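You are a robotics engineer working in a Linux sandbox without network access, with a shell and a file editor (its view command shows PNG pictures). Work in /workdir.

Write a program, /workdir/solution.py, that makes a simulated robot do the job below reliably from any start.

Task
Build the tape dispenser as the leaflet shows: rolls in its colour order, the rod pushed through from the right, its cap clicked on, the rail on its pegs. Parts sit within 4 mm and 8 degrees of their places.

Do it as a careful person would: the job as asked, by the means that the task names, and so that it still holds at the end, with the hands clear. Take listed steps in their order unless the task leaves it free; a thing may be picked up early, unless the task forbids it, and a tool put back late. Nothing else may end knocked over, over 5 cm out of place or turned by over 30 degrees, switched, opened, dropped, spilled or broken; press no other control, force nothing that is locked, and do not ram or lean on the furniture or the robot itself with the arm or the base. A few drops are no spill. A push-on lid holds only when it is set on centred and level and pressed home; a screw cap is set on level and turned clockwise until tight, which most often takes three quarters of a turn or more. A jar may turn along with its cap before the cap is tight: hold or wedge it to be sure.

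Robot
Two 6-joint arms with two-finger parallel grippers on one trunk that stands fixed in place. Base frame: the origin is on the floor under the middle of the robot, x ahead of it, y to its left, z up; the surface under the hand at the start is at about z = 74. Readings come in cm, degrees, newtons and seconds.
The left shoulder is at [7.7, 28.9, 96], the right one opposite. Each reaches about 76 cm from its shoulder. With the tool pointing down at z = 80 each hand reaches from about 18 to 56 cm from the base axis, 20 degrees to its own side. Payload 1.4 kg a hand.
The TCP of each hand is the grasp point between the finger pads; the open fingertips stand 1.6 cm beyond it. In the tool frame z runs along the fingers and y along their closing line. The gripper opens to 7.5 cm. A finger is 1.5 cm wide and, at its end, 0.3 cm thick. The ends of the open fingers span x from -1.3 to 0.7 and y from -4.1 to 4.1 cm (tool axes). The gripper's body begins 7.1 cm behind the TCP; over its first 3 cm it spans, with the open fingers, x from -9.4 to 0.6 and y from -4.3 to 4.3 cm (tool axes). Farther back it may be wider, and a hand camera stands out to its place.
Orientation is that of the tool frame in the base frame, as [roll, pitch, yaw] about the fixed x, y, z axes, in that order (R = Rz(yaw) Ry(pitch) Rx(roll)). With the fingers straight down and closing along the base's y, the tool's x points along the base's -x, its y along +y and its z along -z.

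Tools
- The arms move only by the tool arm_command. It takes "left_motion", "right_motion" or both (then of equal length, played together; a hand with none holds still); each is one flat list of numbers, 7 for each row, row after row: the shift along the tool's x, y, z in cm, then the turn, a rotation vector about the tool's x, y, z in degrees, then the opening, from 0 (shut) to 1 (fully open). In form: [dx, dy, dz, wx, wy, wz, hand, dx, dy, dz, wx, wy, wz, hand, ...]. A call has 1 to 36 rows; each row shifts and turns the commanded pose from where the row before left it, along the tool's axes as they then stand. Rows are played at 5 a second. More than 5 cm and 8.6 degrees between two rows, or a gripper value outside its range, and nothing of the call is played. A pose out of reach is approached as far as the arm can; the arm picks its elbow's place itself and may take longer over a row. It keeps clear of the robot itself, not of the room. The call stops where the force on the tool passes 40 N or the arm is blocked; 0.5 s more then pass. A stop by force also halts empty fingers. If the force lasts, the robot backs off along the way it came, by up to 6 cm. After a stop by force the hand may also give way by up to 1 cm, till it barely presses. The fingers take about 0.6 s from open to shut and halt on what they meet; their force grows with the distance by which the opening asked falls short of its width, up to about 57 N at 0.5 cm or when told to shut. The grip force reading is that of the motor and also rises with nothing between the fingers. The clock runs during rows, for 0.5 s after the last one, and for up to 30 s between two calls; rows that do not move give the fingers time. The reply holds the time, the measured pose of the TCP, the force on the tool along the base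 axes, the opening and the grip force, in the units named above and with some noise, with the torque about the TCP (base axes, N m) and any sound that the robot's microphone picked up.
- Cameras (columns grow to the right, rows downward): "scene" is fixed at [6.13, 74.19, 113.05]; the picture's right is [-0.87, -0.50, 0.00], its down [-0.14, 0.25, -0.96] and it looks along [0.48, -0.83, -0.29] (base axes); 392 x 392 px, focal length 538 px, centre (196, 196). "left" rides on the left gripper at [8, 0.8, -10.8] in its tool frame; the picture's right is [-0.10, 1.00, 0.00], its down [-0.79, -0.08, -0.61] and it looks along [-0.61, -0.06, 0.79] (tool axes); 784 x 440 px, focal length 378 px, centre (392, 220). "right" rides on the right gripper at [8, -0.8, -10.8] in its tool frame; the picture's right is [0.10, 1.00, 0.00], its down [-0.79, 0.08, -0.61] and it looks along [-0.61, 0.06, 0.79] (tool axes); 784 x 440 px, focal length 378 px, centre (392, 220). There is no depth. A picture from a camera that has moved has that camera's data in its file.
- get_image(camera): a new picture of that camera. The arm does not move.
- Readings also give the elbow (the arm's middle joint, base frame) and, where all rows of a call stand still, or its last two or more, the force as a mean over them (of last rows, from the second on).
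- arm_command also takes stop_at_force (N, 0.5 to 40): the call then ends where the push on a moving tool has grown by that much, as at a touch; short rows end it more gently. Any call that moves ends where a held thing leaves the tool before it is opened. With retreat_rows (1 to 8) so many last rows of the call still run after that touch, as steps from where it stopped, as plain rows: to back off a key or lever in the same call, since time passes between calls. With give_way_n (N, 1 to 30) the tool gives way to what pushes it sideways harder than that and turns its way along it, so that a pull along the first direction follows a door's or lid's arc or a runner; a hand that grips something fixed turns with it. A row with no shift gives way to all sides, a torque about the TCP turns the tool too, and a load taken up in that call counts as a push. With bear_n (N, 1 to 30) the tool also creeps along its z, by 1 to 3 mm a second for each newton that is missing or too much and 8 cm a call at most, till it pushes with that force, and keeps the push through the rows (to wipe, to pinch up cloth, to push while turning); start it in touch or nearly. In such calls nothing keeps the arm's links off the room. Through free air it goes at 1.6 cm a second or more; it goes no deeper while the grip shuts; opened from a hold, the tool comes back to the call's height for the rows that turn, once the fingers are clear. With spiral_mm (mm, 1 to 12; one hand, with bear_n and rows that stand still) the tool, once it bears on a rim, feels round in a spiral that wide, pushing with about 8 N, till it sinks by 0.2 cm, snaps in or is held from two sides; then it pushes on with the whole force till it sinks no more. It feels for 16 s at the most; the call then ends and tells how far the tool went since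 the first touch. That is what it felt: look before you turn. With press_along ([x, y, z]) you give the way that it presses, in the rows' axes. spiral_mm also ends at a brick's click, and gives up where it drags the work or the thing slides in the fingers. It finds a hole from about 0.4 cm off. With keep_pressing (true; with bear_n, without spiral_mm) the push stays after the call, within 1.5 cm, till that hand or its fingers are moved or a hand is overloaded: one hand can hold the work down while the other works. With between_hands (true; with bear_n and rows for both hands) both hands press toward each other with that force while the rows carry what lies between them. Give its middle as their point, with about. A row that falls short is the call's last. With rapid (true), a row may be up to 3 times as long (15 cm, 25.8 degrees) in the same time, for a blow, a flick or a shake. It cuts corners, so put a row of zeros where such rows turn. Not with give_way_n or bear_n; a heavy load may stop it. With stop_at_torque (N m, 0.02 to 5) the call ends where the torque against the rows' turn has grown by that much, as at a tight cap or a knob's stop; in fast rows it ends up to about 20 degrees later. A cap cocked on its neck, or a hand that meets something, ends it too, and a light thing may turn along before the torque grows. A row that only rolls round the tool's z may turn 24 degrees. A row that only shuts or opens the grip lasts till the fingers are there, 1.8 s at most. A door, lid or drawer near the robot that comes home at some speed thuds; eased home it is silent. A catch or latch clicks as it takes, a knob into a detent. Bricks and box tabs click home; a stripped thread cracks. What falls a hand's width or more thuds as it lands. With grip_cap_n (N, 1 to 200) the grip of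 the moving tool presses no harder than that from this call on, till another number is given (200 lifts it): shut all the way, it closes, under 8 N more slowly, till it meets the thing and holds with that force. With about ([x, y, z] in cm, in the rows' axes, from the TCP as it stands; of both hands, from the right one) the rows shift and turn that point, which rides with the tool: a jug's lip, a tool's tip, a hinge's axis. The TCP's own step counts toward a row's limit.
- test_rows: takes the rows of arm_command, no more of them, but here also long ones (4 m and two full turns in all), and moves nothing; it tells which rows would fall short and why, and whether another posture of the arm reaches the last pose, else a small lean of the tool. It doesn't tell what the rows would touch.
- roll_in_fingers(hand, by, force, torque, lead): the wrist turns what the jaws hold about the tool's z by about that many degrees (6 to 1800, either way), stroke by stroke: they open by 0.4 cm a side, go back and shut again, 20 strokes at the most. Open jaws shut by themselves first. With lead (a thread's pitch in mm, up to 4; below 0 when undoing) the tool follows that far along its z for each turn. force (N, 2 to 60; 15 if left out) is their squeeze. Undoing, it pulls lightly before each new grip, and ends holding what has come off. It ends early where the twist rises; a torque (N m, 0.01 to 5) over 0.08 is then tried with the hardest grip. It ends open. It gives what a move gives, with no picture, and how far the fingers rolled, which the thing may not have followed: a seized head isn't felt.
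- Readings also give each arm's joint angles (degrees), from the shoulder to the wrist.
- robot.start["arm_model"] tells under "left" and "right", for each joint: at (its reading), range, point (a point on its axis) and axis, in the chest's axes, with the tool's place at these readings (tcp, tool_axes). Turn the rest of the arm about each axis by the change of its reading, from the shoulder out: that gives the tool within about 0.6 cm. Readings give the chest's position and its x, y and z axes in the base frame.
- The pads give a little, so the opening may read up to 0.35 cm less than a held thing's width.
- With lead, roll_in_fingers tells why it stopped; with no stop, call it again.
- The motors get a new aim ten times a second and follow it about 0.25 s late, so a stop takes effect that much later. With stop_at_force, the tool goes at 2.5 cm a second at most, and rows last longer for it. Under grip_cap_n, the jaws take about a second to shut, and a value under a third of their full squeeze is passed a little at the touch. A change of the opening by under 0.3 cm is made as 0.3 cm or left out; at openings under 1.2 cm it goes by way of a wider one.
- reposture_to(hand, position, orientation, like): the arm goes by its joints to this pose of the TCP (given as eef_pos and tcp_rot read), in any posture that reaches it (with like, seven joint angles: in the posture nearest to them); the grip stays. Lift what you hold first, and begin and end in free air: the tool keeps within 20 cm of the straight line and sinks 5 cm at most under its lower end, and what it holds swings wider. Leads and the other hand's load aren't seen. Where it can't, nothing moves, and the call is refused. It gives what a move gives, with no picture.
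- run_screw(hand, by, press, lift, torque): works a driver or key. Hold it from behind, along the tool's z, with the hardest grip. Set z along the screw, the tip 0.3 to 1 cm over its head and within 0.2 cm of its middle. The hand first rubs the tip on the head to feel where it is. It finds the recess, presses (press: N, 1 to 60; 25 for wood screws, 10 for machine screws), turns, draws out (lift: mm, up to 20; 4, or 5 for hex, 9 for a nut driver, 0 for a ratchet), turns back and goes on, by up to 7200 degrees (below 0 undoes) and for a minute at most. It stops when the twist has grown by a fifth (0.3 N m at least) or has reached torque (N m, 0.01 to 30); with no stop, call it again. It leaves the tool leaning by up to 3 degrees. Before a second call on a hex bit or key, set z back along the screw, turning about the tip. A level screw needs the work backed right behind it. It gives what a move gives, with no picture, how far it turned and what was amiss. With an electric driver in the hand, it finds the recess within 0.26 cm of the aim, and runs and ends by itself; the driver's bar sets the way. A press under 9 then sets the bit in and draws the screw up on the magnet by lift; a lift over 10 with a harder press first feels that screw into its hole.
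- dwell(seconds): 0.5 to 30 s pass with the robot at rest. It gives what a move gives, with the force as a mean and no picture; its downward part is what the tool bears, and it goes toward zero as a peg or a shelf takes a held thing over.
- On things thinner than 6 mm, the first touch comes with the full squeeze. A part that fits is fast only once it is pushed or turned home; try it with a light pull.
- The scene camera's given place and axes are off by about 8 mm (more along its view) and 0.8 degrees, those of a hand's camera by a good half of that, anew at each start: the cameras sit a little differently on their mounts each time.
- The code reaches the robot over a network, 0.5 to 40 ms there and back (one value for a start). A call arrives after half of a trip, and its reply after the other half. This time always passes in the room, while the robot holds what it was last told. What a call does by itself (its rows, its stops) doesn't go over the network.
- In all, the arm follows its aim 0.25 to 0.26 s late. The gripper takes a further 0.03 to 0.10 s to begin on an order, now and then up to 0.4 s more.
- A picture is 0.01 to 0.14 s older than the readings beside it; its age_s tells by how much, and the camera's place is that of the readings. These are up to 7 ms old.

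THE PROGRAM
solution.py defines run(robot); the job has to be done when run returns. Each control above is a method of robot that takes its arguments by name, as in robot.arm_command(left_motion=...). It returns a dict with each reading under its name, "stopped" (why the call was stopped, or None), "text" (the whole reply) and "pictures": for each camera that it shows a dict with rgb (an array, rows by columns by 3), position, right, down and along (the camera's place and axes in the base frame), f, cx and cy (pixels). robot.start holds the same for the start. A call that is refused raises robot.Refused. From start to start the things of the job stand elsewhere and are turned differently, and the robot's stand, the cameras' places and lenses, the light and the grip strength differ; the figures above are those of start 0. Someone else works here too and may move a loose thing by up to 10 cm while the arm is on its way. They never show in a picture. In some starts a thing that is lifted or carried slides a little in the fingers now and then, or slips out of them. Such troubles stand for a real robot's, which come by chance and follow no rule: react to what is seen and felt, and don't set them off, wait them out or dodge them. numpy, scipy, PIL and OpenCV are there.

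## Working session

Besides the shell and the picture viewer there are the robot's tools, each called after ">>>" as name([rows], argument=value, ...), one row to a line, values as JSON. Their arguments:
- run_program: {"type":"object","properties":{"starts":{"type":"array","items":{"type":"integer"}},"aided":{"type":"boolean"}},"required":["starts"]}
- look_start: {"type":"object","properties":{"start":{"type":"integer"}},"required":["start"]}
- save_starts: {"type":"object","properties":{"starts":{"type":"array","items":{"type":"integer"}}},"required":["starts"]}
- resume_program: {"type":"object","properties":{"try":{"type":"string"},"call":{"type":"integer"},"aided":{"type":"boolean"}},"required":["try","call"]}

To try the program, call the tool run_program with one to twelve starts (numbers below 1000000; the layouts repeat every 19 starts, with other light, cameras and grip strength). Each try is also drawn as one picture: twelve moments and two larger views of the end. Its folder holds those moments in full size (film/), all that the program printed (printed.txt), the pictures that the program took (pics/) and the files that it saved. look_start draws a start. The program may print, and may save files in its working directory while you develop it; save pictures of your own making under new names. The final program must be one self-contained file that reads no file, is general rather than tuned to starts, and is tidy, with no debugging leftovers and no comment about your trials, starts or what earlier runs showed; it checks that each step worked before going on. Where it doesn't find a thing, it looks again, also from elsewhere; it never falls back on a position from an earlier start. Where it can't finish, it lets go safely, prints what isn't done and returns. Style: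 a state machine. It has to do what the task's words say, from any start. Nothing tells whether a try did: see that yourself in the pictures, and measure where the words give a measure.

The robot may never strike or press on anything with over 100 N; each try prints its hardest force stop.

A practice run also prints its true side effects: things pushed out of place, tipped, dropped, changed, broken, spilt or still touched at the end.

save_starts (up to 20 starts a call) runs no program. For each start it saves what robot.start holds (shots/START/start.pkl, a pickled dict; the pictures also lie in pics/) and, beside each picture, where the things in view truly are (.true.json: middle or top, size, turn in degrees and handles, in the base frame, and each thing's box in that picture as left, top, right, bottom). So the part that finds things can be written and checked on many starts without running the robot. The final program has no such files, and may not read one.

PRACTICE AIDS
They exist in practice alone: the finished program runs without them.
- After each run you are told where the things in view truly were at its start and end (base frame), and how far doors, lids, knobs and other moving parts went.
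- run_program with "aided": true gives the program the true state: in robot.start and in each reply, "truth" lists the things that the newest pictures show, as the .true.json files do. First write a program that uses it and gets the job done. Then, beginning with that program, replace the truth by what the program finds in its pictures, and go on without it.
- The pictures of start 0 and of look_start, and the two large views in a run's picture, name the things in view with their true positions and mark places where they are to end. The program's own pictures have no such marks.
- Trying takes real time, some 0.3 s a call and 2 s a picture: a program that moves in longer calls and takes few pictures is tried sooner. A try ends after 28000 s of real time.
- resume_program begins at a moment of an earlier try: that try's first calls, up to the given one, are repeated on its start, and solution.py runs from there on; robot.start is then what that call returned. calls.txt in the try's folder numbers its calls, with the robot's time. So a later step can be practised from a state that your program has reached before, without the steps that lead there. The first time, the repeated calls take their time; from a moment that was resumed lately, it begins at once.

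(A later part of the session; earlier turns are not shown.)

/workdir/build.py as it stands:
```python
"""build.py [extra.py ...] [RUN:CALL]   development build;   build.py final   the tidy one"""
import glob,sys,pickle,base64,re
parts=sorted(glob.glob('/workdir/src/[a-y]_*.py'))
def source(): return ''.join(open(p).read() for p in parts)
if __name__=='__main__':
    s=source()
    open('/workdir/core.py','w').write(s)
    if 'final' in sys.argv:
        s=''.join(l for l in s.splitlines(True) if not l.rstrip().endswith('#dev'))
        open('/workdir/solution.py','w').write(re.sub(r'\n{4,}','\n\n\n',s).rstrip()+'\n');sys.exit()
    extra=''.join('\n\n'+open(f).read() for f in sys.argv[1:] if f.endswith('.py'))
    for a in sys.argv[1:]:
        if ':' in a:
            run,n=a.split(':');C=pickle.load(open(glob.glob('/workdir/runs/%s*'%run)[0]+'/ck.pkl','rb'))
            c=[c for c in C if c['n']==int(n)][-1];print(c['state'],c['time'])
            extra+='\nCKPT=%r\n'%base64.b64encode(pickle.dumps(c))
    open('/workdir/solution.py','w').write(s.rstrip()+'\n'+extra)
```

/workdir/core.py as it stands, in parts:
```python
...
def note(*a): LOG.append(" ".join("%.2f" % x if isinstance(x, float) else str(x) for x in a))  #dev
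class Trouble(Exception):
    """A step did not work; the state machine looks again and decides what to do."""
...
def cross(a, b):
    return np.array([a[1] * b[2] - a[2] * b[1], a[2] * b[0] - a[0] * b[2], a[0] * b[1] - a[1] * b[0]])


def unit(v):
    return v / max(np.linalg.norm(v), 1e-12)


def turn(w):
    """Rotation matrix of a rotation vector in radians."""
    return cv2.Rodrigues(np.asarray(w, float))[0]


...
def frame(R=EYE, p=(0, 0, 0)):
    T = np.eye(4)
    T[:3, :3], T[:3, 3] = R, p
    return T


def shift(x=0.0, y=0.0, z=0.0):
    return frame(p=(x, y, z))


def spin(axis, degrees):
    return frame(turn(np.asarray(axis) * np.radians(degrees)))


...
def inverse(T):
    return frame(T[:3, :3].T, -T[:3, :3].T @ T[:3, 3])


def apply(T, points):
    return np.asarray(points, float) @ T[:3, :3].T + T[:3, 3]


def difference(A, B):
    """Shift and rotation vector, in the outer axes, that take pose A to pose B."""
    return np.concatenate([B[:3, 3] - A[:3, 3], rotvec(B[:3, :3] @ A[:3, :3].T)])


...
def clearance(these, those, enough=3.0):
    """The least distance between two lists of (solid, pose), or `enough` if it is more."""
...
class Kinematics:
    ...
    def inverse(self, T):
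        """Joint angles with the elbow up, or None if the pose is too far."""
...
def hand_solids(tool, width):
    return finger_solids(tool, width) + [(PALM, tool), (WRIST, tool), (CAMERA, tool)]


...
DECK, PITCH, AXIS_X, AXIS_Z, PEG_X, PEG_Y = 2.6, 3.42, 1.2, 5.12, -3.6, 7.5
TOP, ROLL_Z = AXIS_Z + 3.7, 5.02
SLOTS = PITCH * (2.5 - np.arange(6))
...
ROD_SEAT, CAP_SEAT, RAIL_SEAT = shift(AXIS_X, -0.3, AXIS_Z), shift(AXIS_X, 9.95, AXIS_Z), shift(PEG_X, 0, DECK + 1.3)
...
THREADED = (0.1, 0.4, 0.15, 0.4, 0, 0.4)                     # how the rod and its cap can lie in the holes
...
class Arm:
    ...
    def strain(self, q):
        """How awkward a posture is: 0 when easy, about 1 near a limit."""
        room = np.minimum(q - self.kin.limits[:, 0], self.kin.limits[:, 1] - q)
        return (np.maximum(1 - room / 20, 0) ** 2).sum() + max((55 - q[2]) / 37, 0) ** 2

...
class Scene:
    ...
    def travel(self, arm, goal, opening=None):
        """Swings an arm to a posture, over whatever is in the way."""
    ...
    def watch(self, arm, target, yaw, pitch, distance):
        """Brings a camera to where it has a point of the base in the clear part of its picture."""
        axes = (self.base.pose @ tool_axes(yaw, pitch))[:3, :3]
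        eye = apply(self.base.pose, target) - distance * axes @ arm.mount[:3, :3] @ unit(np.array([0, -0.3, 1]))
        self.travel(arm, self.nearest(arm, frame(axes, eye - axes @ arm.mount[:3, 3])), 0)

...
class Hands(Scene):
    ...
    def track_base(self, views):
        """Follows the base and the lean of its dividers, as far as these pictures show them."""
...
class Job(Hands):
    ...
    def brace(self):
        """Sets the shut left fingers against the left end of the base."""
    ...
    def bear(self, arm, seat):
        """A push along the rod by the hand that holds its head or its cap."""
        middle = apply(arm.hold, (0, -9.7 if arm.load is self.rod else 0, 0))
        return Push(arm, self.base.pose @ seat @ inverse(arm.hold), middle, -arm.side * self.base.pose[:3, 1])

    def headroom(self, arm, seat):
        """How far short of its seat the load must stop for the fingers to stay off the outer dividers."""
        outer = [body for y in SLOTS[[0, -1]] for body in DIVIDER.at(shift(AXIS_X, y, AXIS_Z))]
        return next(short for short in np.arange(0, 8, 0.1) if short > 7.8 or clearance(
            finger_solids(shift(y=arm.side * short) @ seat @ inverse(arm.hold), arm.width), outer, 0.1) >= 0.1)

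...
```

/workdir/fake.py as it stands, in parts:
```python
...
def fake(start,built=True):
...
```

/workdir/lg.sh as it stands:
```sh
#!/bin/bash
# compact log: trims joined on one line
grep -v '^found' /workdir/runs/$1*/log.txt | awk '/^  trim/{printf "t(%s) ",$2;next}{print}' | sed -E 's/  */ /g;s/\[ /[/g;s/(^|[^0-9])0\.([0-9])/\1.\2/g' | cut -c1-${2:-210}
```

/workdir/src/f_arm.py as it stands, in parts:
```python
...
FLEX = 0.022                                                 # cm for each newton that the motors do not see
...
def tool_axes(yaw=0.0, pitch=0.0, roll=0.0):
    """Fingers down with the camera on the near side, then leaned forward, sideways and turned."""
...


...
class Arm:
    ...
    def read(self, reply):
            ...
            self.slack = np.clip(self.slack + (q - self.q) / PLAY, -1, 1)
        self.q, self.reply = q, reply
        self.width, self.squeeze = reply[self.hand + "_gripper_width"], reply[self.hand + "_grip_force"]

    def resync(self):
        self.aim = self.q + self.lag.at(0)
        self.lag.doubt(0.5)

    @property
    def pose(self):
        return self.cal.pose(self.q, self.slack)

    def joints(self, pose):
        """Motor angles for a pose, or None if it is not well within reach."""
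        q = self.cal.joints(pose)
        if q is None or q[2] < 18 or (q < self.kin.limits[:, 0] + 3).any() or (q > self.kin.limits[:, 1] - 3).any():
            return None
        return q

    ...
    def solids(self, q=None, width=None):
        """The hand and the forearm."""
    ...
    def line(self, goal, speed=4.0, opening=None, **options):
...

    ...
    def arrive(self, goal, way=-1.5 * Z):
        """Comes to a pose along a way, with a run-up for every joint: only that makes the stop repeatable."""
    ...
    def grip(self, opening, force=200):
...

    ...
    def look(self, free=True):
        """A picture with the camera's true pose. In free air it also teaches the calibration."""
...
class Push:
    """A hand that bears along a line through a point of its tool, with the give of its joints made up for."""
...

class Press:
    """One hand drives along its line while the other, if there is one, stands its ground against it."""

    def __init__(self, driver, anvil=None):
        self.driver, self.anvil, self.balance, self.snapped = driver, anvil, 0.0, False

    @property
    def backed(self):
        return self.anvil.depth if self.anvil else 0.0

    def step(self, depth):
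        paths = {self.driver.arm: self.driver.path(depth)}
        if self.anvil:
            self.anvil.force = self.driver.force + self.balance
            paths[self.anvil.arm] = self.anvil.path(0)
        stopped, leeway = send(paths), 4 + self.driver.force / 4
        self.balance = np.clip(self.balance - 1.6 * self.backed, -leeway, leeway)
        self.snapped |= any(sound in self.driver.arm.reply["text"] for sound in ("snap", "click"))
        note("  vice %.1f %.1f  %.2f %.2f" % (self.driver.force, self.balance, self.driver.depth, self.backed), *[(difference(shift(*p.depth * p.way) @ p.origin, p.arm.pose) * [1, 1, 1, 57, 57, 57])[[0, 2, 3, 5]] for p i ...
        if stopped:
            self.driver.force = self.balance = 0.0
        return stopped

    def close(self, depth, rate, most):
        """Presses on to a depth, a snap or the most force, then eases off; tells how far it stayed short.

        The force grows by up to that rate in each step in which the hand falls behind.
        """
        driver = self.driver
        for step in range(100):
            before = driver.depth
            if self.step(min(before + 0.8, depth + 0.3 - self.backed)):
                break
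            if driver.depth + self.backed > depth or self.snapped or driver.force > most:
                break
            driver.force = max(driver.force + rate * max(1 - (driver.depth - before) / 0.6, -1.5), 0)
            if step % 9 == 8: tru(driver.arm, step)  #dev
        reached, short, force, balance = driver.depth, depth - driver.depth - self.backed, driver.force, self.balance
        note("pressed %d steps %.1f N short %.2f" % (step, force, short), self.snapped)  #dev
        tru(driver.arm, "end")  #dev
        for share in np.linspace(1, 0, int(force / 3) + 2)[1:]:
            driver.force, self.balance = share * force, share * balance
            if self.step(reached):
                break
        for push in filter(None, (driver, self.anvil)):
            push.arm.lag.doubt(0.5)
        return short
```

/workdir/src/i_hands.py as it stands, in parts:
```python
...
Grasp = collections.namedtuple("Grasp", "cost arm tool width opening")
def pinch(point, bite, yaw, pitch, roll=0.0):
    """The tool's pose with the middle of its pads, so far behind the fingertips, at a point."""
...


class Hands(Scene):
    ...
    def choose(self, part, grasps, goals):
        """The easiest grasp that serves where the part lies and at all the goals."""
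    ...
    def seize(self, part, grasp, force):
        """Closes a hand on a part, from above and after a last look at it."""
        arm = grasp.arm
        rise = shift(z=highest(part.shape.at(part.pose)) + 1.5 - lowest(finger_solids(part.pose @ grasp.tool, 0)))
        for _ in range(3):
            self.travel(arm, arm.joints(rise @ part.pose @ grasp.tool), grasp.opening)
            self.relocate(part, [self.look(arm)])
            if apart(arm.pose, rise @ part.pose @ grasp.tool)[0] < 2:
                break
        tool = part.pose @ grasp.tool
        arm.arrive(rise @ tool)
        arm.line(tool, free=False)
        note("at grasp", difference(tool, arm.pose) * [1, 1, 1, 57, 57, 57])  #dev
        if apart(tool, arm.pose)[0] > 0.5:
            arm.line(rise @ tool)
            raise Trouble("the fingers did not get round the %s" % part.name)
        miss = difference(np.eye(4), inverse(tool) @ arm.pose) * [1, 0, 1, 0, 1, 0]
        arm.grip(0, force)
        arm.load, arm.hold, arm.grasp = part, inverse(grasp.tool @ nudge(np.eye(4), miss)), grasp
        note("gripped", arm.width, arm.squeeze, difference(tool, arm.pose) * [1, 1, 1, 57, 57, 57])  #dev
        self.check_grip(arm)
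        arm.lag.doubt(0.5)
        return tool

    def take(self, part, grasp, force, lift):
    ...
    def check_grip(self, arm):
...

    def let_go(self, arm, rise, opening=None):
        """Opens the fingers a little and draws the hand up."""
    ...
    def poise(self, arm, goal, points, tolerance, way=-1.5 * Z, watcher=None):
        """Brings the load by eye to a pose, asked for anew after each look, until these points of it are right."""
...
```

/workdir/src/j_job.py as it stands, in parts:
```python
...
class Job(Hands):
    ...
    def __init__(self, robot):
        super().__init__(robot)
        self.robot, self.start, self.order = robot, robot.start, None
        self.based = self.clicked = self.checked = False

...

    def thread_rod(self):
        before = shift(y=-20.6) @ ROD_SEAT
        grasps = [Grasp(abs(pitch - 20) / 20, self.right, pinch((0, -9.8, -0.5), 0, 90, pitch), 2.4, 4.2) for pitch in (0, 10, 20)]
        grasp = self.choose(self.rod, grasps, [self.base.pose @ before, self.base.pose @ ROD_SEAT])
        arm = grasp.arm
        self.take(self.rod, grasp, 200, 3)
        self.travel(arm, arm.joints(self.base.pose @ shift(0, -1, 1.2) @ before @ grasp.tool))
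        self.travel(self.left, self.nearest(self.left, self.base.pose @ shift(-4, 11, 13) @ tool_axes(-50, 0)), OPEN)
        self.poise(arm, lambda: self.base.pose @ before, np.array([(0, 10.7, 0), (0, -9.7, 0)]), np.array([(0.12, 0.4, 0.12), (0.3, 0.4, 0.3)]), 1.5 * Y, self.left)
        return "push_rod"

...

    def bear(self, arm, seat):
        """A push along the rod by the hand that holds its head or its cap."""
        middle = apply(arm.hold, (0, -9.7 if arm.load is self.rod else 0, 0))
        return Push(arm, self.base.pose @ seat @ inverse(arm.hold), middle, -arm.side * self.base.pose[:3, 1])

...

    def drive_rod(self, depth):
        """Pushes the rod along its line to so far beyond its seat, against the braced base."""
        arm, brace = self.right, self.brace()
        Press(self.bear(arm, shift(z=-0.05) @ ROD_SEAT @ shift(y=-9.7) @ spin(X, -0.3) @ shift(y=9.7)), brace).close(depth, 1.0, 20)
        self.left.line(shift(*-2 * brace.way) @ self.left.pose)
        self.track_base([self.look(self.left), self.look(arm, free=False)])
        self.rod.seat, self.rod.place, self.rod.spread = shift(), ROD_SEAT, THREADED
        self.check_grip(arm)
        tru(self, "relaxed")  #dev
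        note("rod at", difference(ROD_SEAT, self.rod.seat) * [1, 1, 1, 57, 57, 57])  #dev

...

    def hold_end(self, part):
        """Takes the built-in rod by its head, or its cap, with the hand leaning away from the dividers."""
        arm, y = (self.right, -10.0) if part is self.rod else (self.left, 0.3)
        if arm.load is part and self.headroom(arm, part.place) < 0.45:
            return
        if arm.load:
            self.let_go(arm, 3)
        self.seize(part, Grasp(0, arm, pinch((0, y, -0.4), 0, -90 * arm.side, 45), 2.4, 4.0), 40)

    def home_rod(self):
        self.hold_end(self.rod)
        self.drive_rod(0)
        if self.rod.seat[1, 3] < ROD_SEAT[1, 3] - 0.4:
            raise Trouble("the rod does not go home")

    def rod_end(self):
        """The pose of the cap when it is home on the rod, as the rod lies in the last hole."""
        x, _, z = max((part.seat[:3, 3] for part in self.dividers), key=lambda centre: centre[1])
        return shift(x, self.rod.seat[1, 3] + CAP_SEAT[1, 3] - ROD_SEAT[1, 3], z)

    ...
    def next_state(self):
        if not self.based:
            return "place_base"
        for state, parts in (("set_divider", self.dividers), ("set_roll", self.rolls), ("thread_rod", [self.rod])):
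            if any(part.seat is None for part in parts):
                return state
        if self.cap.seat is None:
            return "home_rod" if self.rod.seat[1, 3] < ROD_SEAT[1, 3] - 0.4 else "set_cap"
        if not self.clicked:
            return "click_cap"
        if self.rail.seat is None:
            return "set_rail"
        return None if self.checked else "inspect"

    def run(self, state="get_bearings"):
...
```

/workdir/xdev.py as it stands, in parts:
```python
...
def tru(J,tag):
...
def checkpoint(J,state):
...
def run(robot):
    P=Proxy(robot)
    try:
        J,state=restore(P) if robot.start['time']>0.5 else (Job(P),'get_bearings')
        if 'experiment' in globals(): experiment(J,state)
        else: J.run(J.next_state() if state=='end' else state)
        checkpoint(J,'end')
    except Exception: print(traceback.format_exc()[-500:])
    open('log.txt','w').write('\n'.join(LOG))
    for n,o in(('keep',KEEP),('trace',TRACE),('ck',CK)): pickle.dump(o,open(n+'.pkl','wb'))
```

```bash
cd /workdir && python3 - <<'E'
s=open('src/f_arm.py').read()
s=s.replace('''    """One hand drives along its line while the other, if there is one, stands its ground against it."""

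    def __init__(self, driver, anvil=None):
        self.driver, self.anvil, self.balance, self.snapped = driver, anvil, 0.0, False
''','''    """One hand drives along its line while the other, if there is one, stands up to its share of the force."""

    def __init__(self, driver, anvil=None, share=1.0):
        self.driver, self.anvil, self.share, self.balance, self.snapped = driver, anvil, share, 0.0, False
''').replace("self.anvil.force = self.driver.force + self.balance","self.anvil.force = self.share * self.driver.force + self.balance")
open('src/f_arm.py','w').write(s)
E
cat > x9.py <<'E'
def back(J,y):
    arm=J.left
    tool=shift(AXIS_X, y+0.35, 7.45) @ tool_axes(0, 10, -40) @ shift(z=-1.6)
    arm.grip(0)
    J.travel(arm,arm.joints(J.base.pose@shift(0,1.5,3)@tool))
    J.track_base([J.look(arm)])
    arm.line(J.base.pose@shift(0,0.5,0.6)@tool)
    arm.line(J.base.pose@tool,2,free=False)
    note('back',arm.width,difference(J.base.pose @ tool, arm.pose) * [1, 1, 1, 57, 57, 57])
    tru(J,'back')
    return Push(arm,J.base.pose@tool,(0,0,1.6),J.base.pose[:3,:3]@unit(np.array([0,-0.58,-0.3])))
def experiment(J,state):
    arm=J.right
    anvil=back(J,SLOTS[-1])
    push=J.bear(arm, shift(z=-0.05) @ ROD_SEAT @ shift(y=-9.7) @ spin(X, -0.3) @ shift(y=9.7))
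    for d in np.arange(-8,-2,0.5): note(d,clearance(hand_solids(shift(y=d)@push.origin,arm.width),J.left.solids(),5))
    press=Press(push,anvil,0.65)
    press.close(-4.2,1.5,22)
    tru(J,'relaxed')
    J.look(J.left,False)
E
python3 build.py xdev.py x9.py 036_start0:266
```

```text
push_rod 521.8
```

>>> resume_program(try="036_start0", call=266, aided=true)

```text
start 0: the program ran to its end; ended at 580 s after 61 calls; force stops 0; side effects: tape divider is still touched; tape rod is still touched; picture: runs/040_start0/film.png
truly, at the start (base frame, cm): dispenser base middle [50.5, 1.6, 76.8], turned -95.0 degrees; divider middle [48.8, 33.8, 78.5], turned -89.0 degrees; divider middle [48.9, 29.8, 78.5], turned -89.0 degrees; divider middle [48.9, 25.8, 78.5], turned -89.0 degrees; divider middle [49.0, 21.8, 78.5], turned -89.0 degrees; divider middle [49.0, 17.8, 78.5], turned -89.0 degrees; divider middle [49.0, 13.8, 78.5], turned -89.0 degrees; washi tape middle [36.0, -32.1, 77.2], turned -176.0 degrees; washi tape middle [36.1, -43.3, 77.2], turned -176.0 degrees; washi tape middle [35.9, -20.9, 77.2], turned -176.0 degrees; washi tape middle [36.0, -37.7, 77.2], turned -176.0 degrees; washi tape middle [35.9, -26.5, 77.2], turned -176.0 degrees; dispenser rod middle [54.0, -31.4, 76.2], turned -96.0 degrees; front rail middle [37.8, 2.1, 76.3], turned 106.0 degrees; end cap middle [36.0, 17.6, 76.2], turned -89.0 degrees; blue project board middle [41.2, -4.8, 75.1], turned -89.0 degrees
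truly, at the end (base frame, cm): dispenser base middle [31.7, 2.6, 76.8], turned -86.0 degrees; divider middle [32.3, 11.5, 80.0], turned 94.0 degrees; divider middle [32.6, 8.0, 80.0], turned -86.0 degrees; divider middle [32.8, 4.7, 80.0], turned -86.0 degrees; divider middle [33.0, 1.5, 80.3], turned -86.0 degrees; divider middle [33.2, -1.5, 81.4], turned -86.0 degrees; divider middle [33.2, -7.3, 80.9], turned -85.0 degrees; washi tape middle [32.5, 9.6, 79.8], turned 4.0 degrees; washi tape middle [32.9, 3.2, 79.9], turned -15.0 degrees; washi tape middle [33.2, 0.1, 80.6], turned -14.0 degrees; washi tape middle [33.2, -4.2, 80.1], turned 53.0 degrees; dispenser rod middle [33.2, -9.5, 80.7], turned -110.0 degrees; front rail middle [29.6, 25.9, 76.3], turned 90.0 degrees; end cap middle [36.0, 17.7, 76.2], turned -90.0 degrees; blue project board middle [41.2, -4.8, 75.1], turned -89.0 degrees; tape dispenser leaflet middle [73.4, -14.1, 87.3], turned -99.0 degrees
```

```bash
cd /workdir && cat > fl.sh <<'E'
#!/bin/bash
# log with the press steps run together: force/balance@depth/backed
./lg.sh $1 400 | sed -E 's/cap\([^)]*\) rail\([^)]*\)//' | awk '/^ vice/{printf "%s/%s@%s/%s ",$2,$3,$4,$5;v=1;next} {if(v)print "";v=0;print}' | cut -c1-${2:-260}
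E
chmod +x fl.sh; ./fl.sh 040_start0
```

```text
look 0 left True [.12 .08 .06] 528.20
track [-.01 .03 -.1 ] .88 43 .0/.00 5.2/.79 5.2/.89 4.0/.55 3.9/.90 5.4/.98
back .00 [.11 .05 -.02 .07 .04 .01]
TRUE back [31.7, .5] -90.00 (-.0 -.2 .0/5) (-.0 -.3 .0/5) (-.0 -.3 .0/5) (-.0 -.3 .0/5) (-.1 -.3 .0/5) (-.2 .0 .0/1) rod(.2 -20.6 .1/89)  rolls -.3 -.3 -.3 -.3 .2
-8.00 3.60
-7.50 3.10
-7.00 2.61
-6.50 2.12
-6.00 1.63
-5.50 1.14
-5.00 .65
-4.50 .15
-4.00 -.34
-3.50 -.83
-3.00 -1.32
-2.50 -1.81
.0/.0@-19.98/-.03 .0/.1@-19.33/-.02 .0/.1@-18.70/-.03 .0/.2@-18.61/-.05 1.3/.3@-18.58/-.06 2.6/.4@-18.56/-.06 4.0/.5@-18.57/-.08 5.4/.8@-18.50/-.15 6.7/1.0@-18.49/-.17 
TRUE 8 [31.7, .5] -90.00 (-.0 .2 .0/0) (-.0 -.2 .0/4) (-.0 -.3 .0/5) (-.0 -.3 .0/5) (-.1 -.3 .0/5) (-.2 .0 .0/0) rod(.1 -18.6 .0/90)  rolls -.1 -.2 -.2 -.3 .2
8.1/1.3@-18.50/-.18 9.6/1.6@-18.46/-.19 10.9/1.9@-18.45/-.19 12.3/2.3@-18.30/-.20 13.3/2.6@-18.02/-.20 14.1/2.9@-17.67/-.21 14.7/3.1@-17.02/-.09 14.5/3.2@-16.45/-.08 14.6/3.3@-15.85/-.07 
TRUE 17 [31.7, .5] -90.00 (-.0 -.0 .0/2) (-.0 -.2 .0/4) (-.0 -.2 .0/5) (-.0 -.2 .0/5) (-.1 -.2 .0/5) (-.2 .0 .0/0) rod(-.0 -15.9 .0/90)  rolls -.2 -.2 -.2 -.2 .3
14.6/2.9@-13.85/.25 12.3/2.4@-12.58/.34 10.8/1.9@-11.93/.30 10.7/1.4@-11.55/.29 11.3/.9@-11.30/.31 12.1/.4@-11.21/.31 13.4/-.0@-11.08/.29 14.5/-.4@-10.10/.22 13.5/-.4@-9.73/.04 
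TRUE 26 [31.7, 2.4] -86.00 (-.4 -1.3 .6/23) (.0 .8 .9/16) (.0 .5 .1/10) (.0 .2 .0/6) (.1 .1 .0/4) (.0 .2 .0/5) rod(-.6 -12.0 .5/87) rail(3.1 23.6 -2.5/0) rolls -.3 .6 .4 -.0
14.1/-.4@-9.62/-.05 15.3/-.2@-9.56/-.09 16.6/-.0@-9.54/-.11 17.9/.2@-9.51/-.12 19.3/.4@-9.47/-.15 20.6/.7@-9.38/-.21 21.8/1.1@-9.36/-.23 23.2/1.5@-9.29/-.25 
pressed 34 steps 23.2 N short 5.34 False
TRUE end [31.7, 2.6] -86.00 (-.4 -1.3 .7/24) (.0 1.0 1.1/16) (.0 .6 .2/11) (.0 .3 .0/6) (.1 .2 .0/3) (.0 .3 .0/5) rod(-.6 -11.8 .5/86) rail(3.1 23.4 -2.5/0) rolls .0 .8 .5 .1
20.3/1.7@-9.32/-.23 17.4/1.4@-9.31/-.19 14.5/1.2@-9.30/-.14 11.6/1.0@-9.34/-.14 8.7/.7@-9.32/-.10 5.8/.5@-9.34/-.07 2.9/.3@-9.38/-.06 .0/.2@-9.53/-.12 
TRUE relaxed [31.7, 2.6] -86.00 (-.4 -1.4 .9/26) (.0 .9 1.4/15) (.0 .5 .3/9) (.0 .3 .0/5) (.1 .2 .0/3) (.0 .3 .0/5) rod(-.5 -11.9 .7/86) rail(3.1 23.4 -2.5/0) rolls -.0 .8 .5 .1
look 1 left True [.02 .04 -.05] 580.00
== end call 327 t 580.00
```

```bash
cd /workdir && cat > x9.py <<'E'
class Dip(Push):
    def posture(self, depth):
        d=self.depth
        angle=-0.3-np.clip((d+18.4)/1.0,0,1)*1.7-0.1*max(d+17.4,0)
        head=apply(self.origin,self.point)
        T=shift(*head)@frame(turn(np.radians(angle)*cross(self.way,Z)),np.zeros(3))@shift(*-head)@self.origin
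        return self.arm.cal.joints(shift(*(depth + FLEX * self.force) * self.way) @ T, self.arm.slack)
def experiment(J,state):
    arm=J.right
    anvil=J.brace()
    p=J.bear(arm, shift(z=0.0) @ ROD_SEAT)
    push=Dip(arm,p.origin,p.point,p.way)
    press=Press(push,anvil)
    press.close(-J.headroom(arm,ROD_SEAT)-0.3,1.5,22)
    tru(J,'relaxed')
E
sed -i 's/if step % 9 == 8: tru/if step % 5 == 4: tru/' src/f_arm.py
python3 build.py xdev.py x9.py 036_start0:266
```

```text
push_rod 521.8
```

>>> resume_program(try="036_start0", call=266, aided=true)

```text
start 0: the program ran to its end; ended at 577 s after 60 calls; force stops 0; side effects: tape rod is still touched; picture: runs/041_start0/film.png
truly, at the start (base frame, cm): dispenser base middle [50.5, 1.6, 76.8], turned -95.0 degrees; divider middle [48.8, 33.8, 78.5], turned -89.0 degrees; divider middle [48.9, 29.8, 78.5], turned -89.0 degrees; divider middle [48.9, 25.8, 78.5], turned -89.0 degrees; divider middle [49.0, 21.8, 78.5], turned -89.0 degrees; divider middle [49.0, 17.8, 78.5], turned -89.0 degrees; divider middle [49.0, 13.8, 78.5], turned -89.0 degrees; washi tape middle [36.0, -32.1, 77.2], turned -176.0 degrees; washi tape middle [36.1, -43.3, 77.2], turned -176.0 degrees; washi tape middle [35.9, -20.9, 77.2], turned -176.0 degrees; washi tape middle [36.0, -37.7, 77.2], turned -176.0 degrees; washi tape middle [35.9, -26.5, 77.2], turned -176.0 degrees; dispenser rod middle [54.0, -31.4, 76.2], turned -96.0 degrees; front rail middle [37.8, 2.1, 76.3], turned 106.0 degrees; end cap middle [36.0, 17.6, 76.2], turned -89.0 degrees; blue project board middle [41.2, -4.8, 75.1], turned -89.0 degrees
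truly, at the end (base frame, cm): dispenser base middle [31.7, -0.1, 76.8], turned -89.0 degrees; divider middle [32.7, 8.5, 80.0], turned 91.0 degrees; divider middle [32.8, 5.1, 80.0], turned -89.0 degrees; divider middle [32.9, 1.9, 80.0], turned -89.0 degrees; divider middle [33.0, -1.2, 80.3], turned -89.0 degrees; divider middle [33.0, -4.3, 81.3], turned -90.0 degrees; divider middle [33.2, -8.5, 80.9], turned -89.0 degrees; washi tape middle [32.8, 7.0, 79.8], turned 1.0 degrees; washi tape middle [32.8, 3.6, 79.8], turned -6.0 degrees; washi tape middle [32.9, 0.4, 79.9], turned -24.0 degrees; dispenser rod middle [33.1, -12.0, 80.7], turned -118.0 degrees; front rail middle [29.6, 25.8, 76.3], turned 90.0 degrees; end cap middle [36.0, 17.6, 76.2], turned -90.0 degrees; blue project board middle [41.2, -4.8, 75.1], turned -89.0 degrees; tape dispenser leaflet middle [73.4, -14.1, 87.3], turned -99.0 degrees
```

```bash
cd /workdir && ./fl.sh 041_start0
```

```text
look 0 left True [-.03 .03 .07] 527.90
track [-.01 -.12 -.2 ] .94 90 -.4/.79 4.5/.52 5.1/.83 3.4/.88 3.4/.99 3.9/.89
braced [-.01 -.19 -.06 .67 .38 .19]
.0/.0@-19.88/-.01 .0/.0@-19.26/-.01 .0/.1@-18.61/-.01 .0/.1@-18.06/-.01 .1/.1@-17.89/-.03 
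TRUE 4 [31.7, .5] -90.00 (-.0 .6 .1/9) (-.0 .2 .0/4) (-.0 .0 .0/0) (-.0 -.3 .0/5) (-.1 -.3 .0/5) (-.2 .0 .0/1) rod(-.0 -18.1 .1/90)  rolls -.2 -.3 .2
1.2/.2@-17.87/-.05 2.6/.3@-17.86/-.07 4.0/.4@-17.84/-.08 5.4/.5@-17.84/-.06 6.8/.6@-17.82/-.05 
TRUE 9 [31.7, .5] -90.00 (-.0 .6 .1/9) (-.0 .3 .0/5) (-.0 .0 .0/1) (-.0 -.2 .0/4) (-.1 -.3 .0/5) (-.2 .0 .0/0) rod(-.0 -18.0 .1/90)  rolls -.2 -.2 .2
8.2/.7@-17.81/-.07 9.6/.9@-17.80/-.08 10.9/1.0@-17.78/-.09 12.3/1.2@-17.66/-.11 13.5/1.3@-17.28/-.11 
TRUE 14 [31.7, .5] -90.00 (-.0 .6 .2/10) (-.0 .3 .0/5) (-.0 .1 .0/1) (-.0 -.2 .0/4) (-.1 -.3 .0/5) (-.2 .0 .0/0) rod(-.0 -17.5 .1/90)  rolls -.1 -.2 .2
13.9/1.5@-16.52/-.10 13.5/1.7@-15.61/-.10 12.8/1.8@-14.76/-.09 12.2/1.9@-14.58/-.08 13.3/2.1@-14.55/-.10 
TRUE 19 [31.7, .5] -90.00 (.1 .7 .3/10) (-.0 .4 .0/7) (-.0 .1 .0/3) (-.0 -.1 .0/2) (-.1 -.3 .0/5) (-.2 -.1 .0/0) rod(-.0 -14.8 .1/90)  rolls -.1 -.2 .2
14.6/2.2@-14.50/-.10 15.9/2.4@-14.47/-.09 17.3/1.7@-12.63/.45 15.0/.9@-12.03/.48 15.2/.1@-11.98/.49 
TRUE 24 [31.6, -.1] -89.00 (.1 .3 .6/5) (-.2 .8 .9/15) (.1 .5 .0/9) (.1 .3 .0/5) (.1 -.1 .0/0) (.0 -.1 .0/0) rod(-.2 -11.8 .5/88)  rolls .5 .2 .1
16.5/-.7@-11.96/.48 17.9/-1.4@-11.94/.47 19.3/-2.2@-11.91/.47 20.6/-2.9@-11.85/.46 21.9/-3.6@-11.78/.45 
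TRUE 29 [31.7, -.1] -89.00 (-.0 .3 .7/5) (-.2 .9 1.0/16) (-.0 .6 .2/10) (.0 .4 .0/6) (-.0 .1 .0/1) (-.1 .0 .0/0) rod(-.2 -11.6 .6/87)  rolls .5 .3 .2
23.2/-4.3@-11.77/.44 
pressed 30 steps 23.2 N short 9.03 False
TRUE end [31.7, -.1] -89.00 (-.0 .3 .8/5) (-.2 1.0 1.1/16) (-.0 .6 .2/11) (.0 .4 .1/6) (-.0 .1 .0/2) (-.1 .0 .0/1) rod(-.2 -11.6 .6/87)  rolls .6 .3 .2
20.3/-4.5@-11.74/.46 17.4/-4.0@-11.78/.49 14.5/-3.5@-11.76/.51 11.6/-3.0@-11.79/.55 8.7/-2.5@-11.79/.56 5.8/-2.0@-11.82/.56 2.9/-1.4@-11.81/.53 .0/-.7@-11.98/.45 
TRUE relaxed [31.7, -.1] -89.00 (.2 .1 .9/7) (.0 .9 1.3/16) (.1 .6 .3/10) (.0 .3 .0/5) (-.0 .1 .0/0) (-.1 .0 .0/0) rod(-.0 -11.6 .7/86)  rolls .5 .3 .2
== end call 326 t 577.20
```

```bash
cd /workdir && cat fake.py; cat src/b_kin.py | sed -n 1,75p; grep -h -A6 'convey base' runs/036_*/log.txt | grep lifted; grep -h lifted runs/036_start0/log.txt | tail -8
```

```text
from dbg import *
import glob,core
core.checkpoint=lambda *a:None
def truth(start):
    T={}
    for f in glob.glob('/workdir/shots/%d/pics/*.true.json'%start):
        for t in json.load(open(f))['things']: T[t['name'],tuple(t['centre'])]=t
    return list(T.values())
def fake(start,built=True):
    class R: pass
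    R.start=pickle.load(open('/workdir/shots/%d/start.pkl'%start,'rb'))
    J=Job(R);T=truth(start);get=lambda n:[t for t in T if t['name']==n]
    b=get('blue project board')[0];B=flat(*b['centre'][:2],b['yaw']+90,74.8)
    for a in J.arms: a.cal.value[:18]=0;a.cal.value[18:22]=[*B[:3,3],b['yaw']+90];a.width=0;a.q=a.joints(J.parked(a))
    P=lambda t,z,yaw=None:flat(*apply(inverse(B),t['centre'])[:2],0 if yaw is None else yaw-b['yaw'],z)
    t=get('dispenser base')[0];J.base.pose=P(t,0,t['yaw'])
    for i,p in enumerate(J.dividers): p.pose=flat(8,18.5+4*i,0,3.7)
    for i,p in enumerate(J.rolls): p.pose=flat(-5.55,-16-5.6*i,0,2.4)
    J.rod.pose=flat(12.4,-26.7,0,1.4);J.cap.pose=flat(-5,22.5,0,1.4)
    t=get('front rail');J.rail.pose=P(t[0],1.3,t[0]['yaw']) if t else flat(-10,0,0,1.3)
    for p in J.parts:
        p.spread=p.rests[0][2]
        if p.rack: x,y,z=p.rack;J.racks.append((Solid(box((-x,x),(-y,y),(0,z))),flat(*p.pose[:2,3],0)))
    J.order=ROLL_COLOURS
    if built:
        sites=[J.spot(x,y) for x in range(28,40) for y in range(-4,8)]
        for p,y in zip(J.dividers,SLOTS): p.seat=shift(AXIS_X,y,AXIS_Z)
        for p,y in zip(J.rolls,CRADLES): p.seat=shift(AXIS_X,y,5.0)
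        J.set_base(min(sites,key=J.site_cost));J.based=True
    return J
# ---------------------------------------------------------------- arm model

JOINTS = [0, 1, 3, 4, 5, 6]


class Kinematics:
    """The arm as its motors know it, in the robot's base frame; angles in degrees."""

    def __init__(self, start, hand):
        model = start["arm_model"][hand]
        chest = frame(square_up(np.array(start["chest axes"]).T), start["chest position"])
        self.at = np.array(model["at"], float)[JOINTS]
        self.limits = np.array(model["range"], float)[JOINTS]
        self.points = apply(chest, model["point"])[JOINTS]
        self.axes = np.array([unit(chest[:3, :3] @ model["axis"][j]) for j in JOINTS])
        self.tool = chest @ frame(square_up(np.array(model["tool_axes"]).T), model["tcp"])
        point, axis = self.points[5], self.axes[5]
        self.wrist = point + axis * ((self.points[4] - point) @ axis)
        self.wrist_in_tool = apply(inverse(self.tool), self.wrist)

    def chain(self, q):
        """The tool's pose and a point and the axis of every joint."""
        R, t, points, axes = EYE, np.zeros(3), [], []
        for point, axis, angle in zip(self.points, self.axes, np.radians(q - self.at)):
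            points.append(R @ point + t)
            axes.append(R @ axis)
            R = R @ turn(axis * angle)
            t = points[-1] - R @ point
        return frame(R, t) @ self.tool, np.array(points), np.array(axes)

    def forward(self, q):
        return self.chain(q)[0]

    def jacobian(self, q):
        """Tool shift (cm) and turn (radians) for each degree of each joint."""
        T, points, axes = self.chain(q)
        return np.radians(np.vstack([np.cross(axes, T[:3, 3] - points).T, axes.T]))

    def inverse(self, T):
        """Joint angles with the elbow up, or None if the pose is too far."""
        p, (up, pitch, _, _, sway, roll) = self.points, self.axes
        wrist = apply(T, self.wrist_in_tool)
        swing = angle_about(up, self.wrist - p[0], wrist - p[0])
        back = turn(-up * swing)
        wrist = p[0] + back @ (wrist - p[0])
        D = back @ T[:3, :3] @ self.tool[:3, :3].T
        side = pitch @ cross(sway, roll)
        lean = (np.arcsin(np.clip(pitch @ D @ roll, -1, 1)) - np.arcsin(pitch @ roll)) * np.sign(side)
        leaned = turn(sway * lean)
        total = angle_about(pitch, leaned @ roll, D @ roll)
        pitched = turn(pitch * total)
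        twist = angle_about(roll, sway, (pitched @ leaned).T @ D @ sway)
        reach = wrist - pitched @ (self.wrist - p[3]) - p[1]
        upper, fore = p[2] - p[1], p[3] - p[2]
        bend = (reach @ reach - upper @ upper - fore @ fore) / (2 * np.linalg.norm(upper) * np.linalg.norm(fore))
        if abs(bend) > 1:
            return None
        rest = angle_about(pitch, upper, fore)
        elbow = np.sign(rest) * np.arccos(bend) - rest
        shoulder = angle_about(pitch, upper + turn(pitch * elbow) @ fore, reach)
        q = self.at + np.degrees([swing, shoulder, elbow, total - shoulder - elbow, lean, twist])
        middle = self.limits.mean(1)
        return middle + wrap(q - middle)


class Calibration:
    """Where the hand truly is for given motor angles, learnt from the camera's fixes on the board.

    Its unknowns are the joints' zero errors, their sag under gravity, their play and the
    board's place. What they leave unexplained at the newest fix is applied near that fix.
    """

    MEAN = np.array([0] * 6 + [0.0, 0.3, 0.4, 0.3, 0.3, 0.0] + [0.18, 0, 0, 0, 0.04, 0.04] + [0] * 4, float)
    SPREAD = np.array([0.7, 1, 2, 2.5, 2.5, 4] + [0.01, 0.3, 0.4, 0.4, 0.4, 0.01] + [0.06, 0.02, 0.02, 0.02, 0.05, 0.05]
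                      + [1.5, 1.5, 0.3, 2])
lifted 4.51 [-0.76 -0.68 -0.96 -1.91  2.03 -0.32] [3.2, 1.3, -7.6]
lifted 4.54 [-0.84  1.02 -1.41  2.45  1.63  0.11] [-3.6, 2.5, -10.0]
lifted 4.54 [-0.23 -0.2  -0.31 -0.61  0.75 -0.  ] [0.2, 0.4, -9.9]
lifted 4.54 [-0.29 -0.11 -0.29  0.05  0.75 -0.17] [1.7, 2.1, -9.1]
lifted 5.54 [-0.05 -0.07 -0.14  0.01  0.17  0.06] [0.5, 0.4, -2.7]
lifted 5.54 [-0.11 -0.16 -0.05  0.02  0.28 -0.1 ] [-0.6, -0.5, -2.3]
lifted 2.49 [ 0.07  0.26 -0.26  0.46 -0.3   0.25] [-1.8, -0.1, 1.4]
lifted 2.49 [ 0.09 -0.04  0.07  0.03 -0.21  0.06] [-0.1, 1.0, -2.5]
lifted 2.49 [-0.07  0.04 -0.   -0.07  0.2  -0.25] [-0.3, 0.2, -3.3]
lifted 2.49 [-0.04  0.01  0.1  -0.1   0.02  0.1 ] [-0.2, -0.2, -2.4]
lifted 2.49 [ 0.02  0.01  0.13 -0.09 -0.17 -0.25] [-0.4, 0.4, -3.2]
lifted 2.27 [ 0.05 -0.04 -0.03 -0.1  -0.06 -0.05] [5.5, 0.0, -2.2]
```

```bash
cd /workdir && cat > t44.py <<'E'
from fake import *
for s in (0,2,13,17,11):
    J=fake(s);a=J.left
    if s==0: print(a.kin.limits.T)
    print(s,apply(inverse(a.cal.robot),J.base.pose[:3,3]))
    for y in (-9.6,-6.2,-2.8):
      for roll in (0,-15,15):
        tool=shift(AXIS_X,y,TOP)@spin(Y,roll)@tool_axes(90,-45)@shift(0.55,0,-1.6)
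        q=a.cal.joints(J.base.pose@tool)
        if s==0 or (y==-9.6 and roll==0): print('  ',y,roll,None if q is None else (q.round(0),round(a.strain(q),2)))
E
python3 t44.py
```

```text
[[-148.  -88.    2.  -88.    2. -118.]
 [ 173.  118.  175.   88.  178.  118.]]
0 [32.   1.  74.8]
   -9.6 0 (array([ 40.,  29., 124.,  -6.,  58., 141.]), np.float64(4.67))
   -9.6 -15 (array([ 43.,  27., 131., -21.,  68., 137.]), np.float64(3.76))
   -9.6 15 (array([ 38.,  34., 115.,   8.,  48., 144.]), np.float64(5.3))
   -6.2 0 (array([ 36.,  26., 128.,  -6.,  56., 137.]), np.float64(3.76))
   -6.2 -15 (array([ 39.,  24., 137., -22.,  65., 133.]), np.float64(3.09))
   -6.2 15 (array([ 33.,  31., 119.,  10.,  47., 139.]), np.float64(4.13))
   -2.8 0 (array([ 31.,  23., 132.,  -4.,  53., 131.]), np.float64(2.8))
   -2.8 -15 (array([ 34.,  21., 141., -21.,  62., 129.]), np.float64(2.37))
   -2.8 15 (array([ 29.,  29., 123.,  13.,  45., 132.]), np.float64(2.95))
2 [36.   1.  74.8]
   -9.6 0 (array([ 36.,  34., 114.,   1.,  55., 136.]), np.float64(3.65))
13 [35.   1.  74.8]
   -9.6 0 (array([ 37.,  33., 116.,  -0.,  56., 137.]), np.float64(3.82))
17 [32.  -1.  74.8]
   -9.6 0 (array([ 43.,  31., 120.,  -6.,  59., 143.]), np.float64(5.16))
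11 [33.   3.  74.8]
   -9.6 0 (array([ 37.,  29., 124.,  -3.,  55., 136.]), np.float64(3.7))
```

```bash
cd /workdir && python3 - <<'E'
import re
s=open('src/f_arm.py').read()
a=s.index('class Press:')
s=s[:a]+'''class Weight(Push):
    """A push that holds a thing down; how deep the hand is tells nothing about the work."""

    depth = 0.0


class Press:
    """One hand drives along its line while the other, if there is one, stands its ground against it."""

    def __init__(self, driver, anvil=None, balance=0.0):
        self.driver, self.anvil, self.balance, self.snapped, self.force = driver, anvil, balance, False, 0.0

'''+s[s.index('    @property\n    def backed'):]
s=s.replace("self.share * self.driver.force + self.balance","self.driver.force + self.balance")
s=s.replace('''    def close(self, depth, rate, most):
        """Presses on to a depth, a snap or the most force, then eases off; tells how far it stayed short.

        The force grows by up to that rate in each step in which the hand falls behind.
        """
        driver = self.driver
''','''    def close(self, depth, rate, most, known=0.0):
        """Presses on to a depth, a snap or the most force, then eases off; tells how far it stayed short.

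        The force grows by up to that rate in each step in which the hand falls behind, and faster
        while it is under one that is known to be needed.
        """
        driver = self.driver
''').replace('''            driver.force = max(driver.force + rate * max(1 - (driver.depth - before) / 0.6, -1.5), 0)
''','''            gain = max(rate, (known - driver.force) / 2)
            driver.force = max(driver.force + gain * max(1 - (driver.depth - before) / 0.6, -1.5), 0)
''').replace('''        reached, short, force, balance = driver.depth, depth - driver.depth - self.backed, driver.force, self.balance
        note("pressed %d steps %.1f N short %.2f" % (step, force, short), self.snapped)  #dev
        tru(driver.arm, "end")  #dev
        for share in np.linspace(1, 0, int(force / 3) + 2)[1:]:
            driver.force, self.balance = share * force, share * balance
''','''        reached, short, self.force, balance = driver.depth, depth - driver.depth - self.backed, driver.force, self.balance
        note("pressed %d steps %.1f N short %.2f" % (step, self.force, short), self.snapped)  #dev
        tru(driver.arm, "end")  #dev
        for share in np.linspace(1, 0, int(self.force / 5) + 2)[1:]:
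            driver.force, self.balance = share * self.force, share * balance
''').replace("            if step % 5 == 4: tru(driver.arm, step)  #dev\n","")
open('src/f_arm.py','w').write(s)

s=open('src/i_hands.py').read()
s=s.replace('''        tool = part.pose @ grasp.tool
        arm.arrive(rise @ tool)
''','''        return self.close_on(part, grasp, part.pose @ grasp.tool, rise, force)

    def close_on(self, part, grasp, tool, rise, force):
        arm = grasp.arm
        arm.arrive(rise @ tool)
''')
open('src/i_hands.py','w').write(s)

s=open('src/j_job.py').read()
a=s.index('    def thread_rod');b=s.index('    def bear(')
s=s[:a]+'''    def row(self):
        """The built-in dividers from right to left."""
        return sorted(self.dividers, key=lambda part: part.place[1, 3])

    def aim_rod(self):
        """Holds the rod in line with the holes, its tip just before the first."""
        before = shift(y=-20.6) @ ROD_SEAT
        grasps = [Grasp(abs(pitch - 20) / 20, self.right, pinch((0, -9.8, -0.5), 0, 90, pitch), 2.4, 4.2) for pitch in (0, 10, 20)]
        grasp = self.choose(self.rod, grasps, [self.base.pose @ before, self.base.pose @ ROD_SEAT])
        arm = grasp.arm
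        self.take(self.rod, grasp, 200, 3)
        self.travel(arm, arm.joints(self.base.pose @ shift(0, -1, 1.2) @ before @ grasp.tool))
        self.watch(self.left, (AXIS_X, -10, AXIS_Z), -10, 20, 22)
        self.poise(arm, lambda: self.base.pose @ shift(x=self.row()[0].seat[0, 3] - AXIS_X) @ before, np.array([(0, 10.7, 0), (0, -9.7, 0)]),
                   np.array([(0.12, 0.4, 0.12), (0.3, 0.4, 0.3)]), 1.5 * Y, self.left)
        tru(self, "poised")  #dev
        self.rod.seat, self.rod.place, self.rod.spread = inverse(self.base.pose) @ self.rod.pose, ROD_SEAT, THREADED

    def steady(self, part):
        """Pinches a built-in divider upright by its top, ready to bear down on it and so on the base."""
        arm = self.left
        grasp, rise = Grasp(0, arm, pinch((0, 0, 2.45), 0, 0, 10), 0.5, 3.0), shift(z=2.8)
        if arm.load is not part:
            if arm.load:
                self.let_go(arm, 2.8)
            self.travel(arm, arm.joints(rise @ self.base.pose @ part.place @ grasp.tool), grasp.opening)
            self.track_base([self.look(arm)])
            self.close_on(part, grasp, self.base.pose @ part.place @ grasp.tool, rise, 200)
            tru(self, "steady")  #dev
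        return Weight(arm, arm.pose, arm.hold[:3, 3], self.base.pose[:3, :3] @ unit(np.array([0, -0.3, -1])))

'''+s[b:]
a=s.index('    def drive_rod');b=s.index('    def hold_end(')
s=s[:a]+'''    def holes_passed(self):
        return int((SLOTS < self.rod.seat[1, 3] + 9.7).sum())

    def drive_rod(self, depth, divider, sign=1, rate=1.5):
        """Pushes or pulls the rod along its line to so far beyond its seat; tells how far it stayed short."""
        arm, weight = self.right, self.steady(divider)
        push = self.bear(arm, shift(z=-0.05) @ ROD_SEAT)
        push.way, weight.way[1] = sign * push.way, sign * weight.way[1]
        press = Press(push, weight, 4)
        short = press.close(sign * depth, rate, self.drag + 9 if self.drag else 28, self.drag)
        self.check_grip(arm)
        tru(self, "relaxed")  #dev
        note("rod at", difference(ROD_SEAT, self.rod.seat) * [1, 1, 1, 57, 57, 57])  #dev
        if short < 0.3 and not self.drag:
            self.drag = press.force
        return short

    def push_rod(self):
        """Pushes the rod through one more hole. It sits tight, and would lever loose dividers out of their slots."""
        passed = self.holes_passed()
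        depth = min(SLOTS[-1 - passed] + 1.7 - 10.7 - ROD_SEAT[1, 3], 0.55)
        if passed == 5 or depth > -self.headroom(self.right, ROD_SEAT):
            self.hold_end(self.rod)
        if self.drive_rod(depth, self.row()[max(passed - 1, 0)]) > 0.6:
            raise Trouble("the rod does not go through a hole")

    def home_rod(self):
        self.hold_end(self.rod)
        self.drive_rod(0.55, self.row()[4])
        self.drive_rod(0, self.row()[4], -1, 0.8)
        self.let_go(self.left, 3)
        self.homed = True
        tru(self, "homed")  #dev

'''+s[b:]
a=s.index('    def home_rod(self):\n        self.hold_end(self.rod)\n        self.drive_rod(0)');b=s.index('    def rod_end')
s=s[:a]+s[b:]
s=s.replace('("thread_rod", [self.rod])','("aim_rod", [self.rod])').replace('''        if self.cap.seat is None:
            return "home_rod" if self.rod.seat[1, 3] < ROD_SEAT[1, 3] - 0.4 else "set_cap"
''','''        if not self.homed:
            return "push_rod" if self.holes_passed() < 5 else "home_rod"
        if self.cap.seat is None:
            return "set_cap"
''').replace("self.based = self.clicked = self.checked = False","self.based = self.homed = self.clicked = self.checked = False\n        self.drag = 0.0")
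s=s.replace("if passed == 5 or depth >","if depth >").replace("depth = min(SLOTS[-1 - passed] + 1.7 - 10.7 - ROD_SEAT[1, 3], 0.55)","depth = SLOTS[-1 - passed] + 1.7 - 10.7 - ROD_SEAT[1, 3]")
open('src/j_job.py','w').write(s)
s=open('xdev.py').read()
s=s.replace("else: J.run(J.next_state() if state=='end' else state)","else: J.run(state if hasattr(J,state) else J.next_state())")
open('xdev.py','w').write(s)
E
cat > xstop.py <<'E'
def experiment(J,state):
    state=state if hasattr(J,state) else J.next_state()
    try:
        while state and state!=globals().get('STOP'):
            checkpoint(J,state)
            state=getattr(J,state)() or J.next_state()
    except Trouble as t: note('TROUBLE',state,t);print(state,t)
E
echo "STOP='set_cap'" > xs.py
python3 build.py xdev.py xstop.py xs.py 036_start0:250
```

```text
thread_rod 489.4
```

>>> resume_program(try="036_start0", call=250, aided=true)

```text
start 0: the program ran to its end; ended at 568 s after 64 calls; force stops 0; side effects: tape divider is still touched; tape rod is still touched; picture: runs/042_start0/film.png
truly, at the start (base frame, cm): dispenser base middle [50.5, 1.6, 76.8], turned -95.0 degrees; divider middle [48.8, 33.8, 78.5], turned -89.0 degrees; divider middle [48.9, 29.8, 78.5], turned -89.0 degrees; divider middle [48.9, 25.8, 78.5], turned -89.0 degrees; divider middle [49.0, 21.8, 78.5], turned -89.0 degrees; divider middle [49.0, 17.8, 78.5], turned -89.0 degrees; divider middle [49.0, 13.8, 78.5], turned -89.0 degrees; washi tape middle [36.0, -32.1, 77.2], turned -176.0 degrees; washi tape middle [36.1, -43.3, 77.2], turned -176.0 degrees; washi tape middle [35.9, -20.9, 77.2], turned -176.0 degrees; washi tape middle [36.0, -37.7, 77.2], turned -176.0 degrees; washi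 tape middle [35.9, -26.5, 77.2], turned -176.0 degrees; dispenser rod middle [54.0, -31.4, 76.2], turned -96.0 degrees; front rail middle [37.8, 2.1, 76.3], turned 106.0 degrees; end cap middle [36.0, 17.6, 76.2], turned -89.0 degrees; blue project board middle [41.2, -4.8, 75.1], turned -89.0 degrees
truly, at the end (base frame, cm): dispenser base middle [31.7, 0.5, 76.8], turned -90.0 degrees; divider middle [32.8, 9.1, 80.0], turned 90.0 degrees; divider middle [32.8, 5.4, 80.0], turned -90.0 degrees; divider middle [32.9, 2.0, 80.0], turned -90.0 degrees; divider middle [32.9, -1.4, 80.0], turned -90.0 degrees; divider middle [32.9, -4.6, 80.0], turned -90.0 degrees; divider middle [33.0, -8.0, 80.0], turned -89.0 degrees; washi tape middle [32.8, 7.6, 79.8], turned 0.0 degrees; washi tape middle [32.8, 3.7, 79.8], turned 0.0 degrees; washi tape middle [32.9, 0.3, 79.8], turned 0.0 degrees; washi tape middle [32.9, -3.1, 79.8], turned 0.0 degrees; washi tape middle [32.9, -6.2, 79.8], turned 0.0 degrees; dispenser rod middle [33.0, -15.3, 79.9], turned -169.0 degrees; front rail middle [29.6, 25.9, 76.3], turned 90.0 degrees; end cap middle [36.0, 17.7, 76.2], turned -90.0 degrees; blue project board middle [41.2, -4.8, 75.1], turned -89.0 degrees
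push_rod the rod does not go through a hole
```

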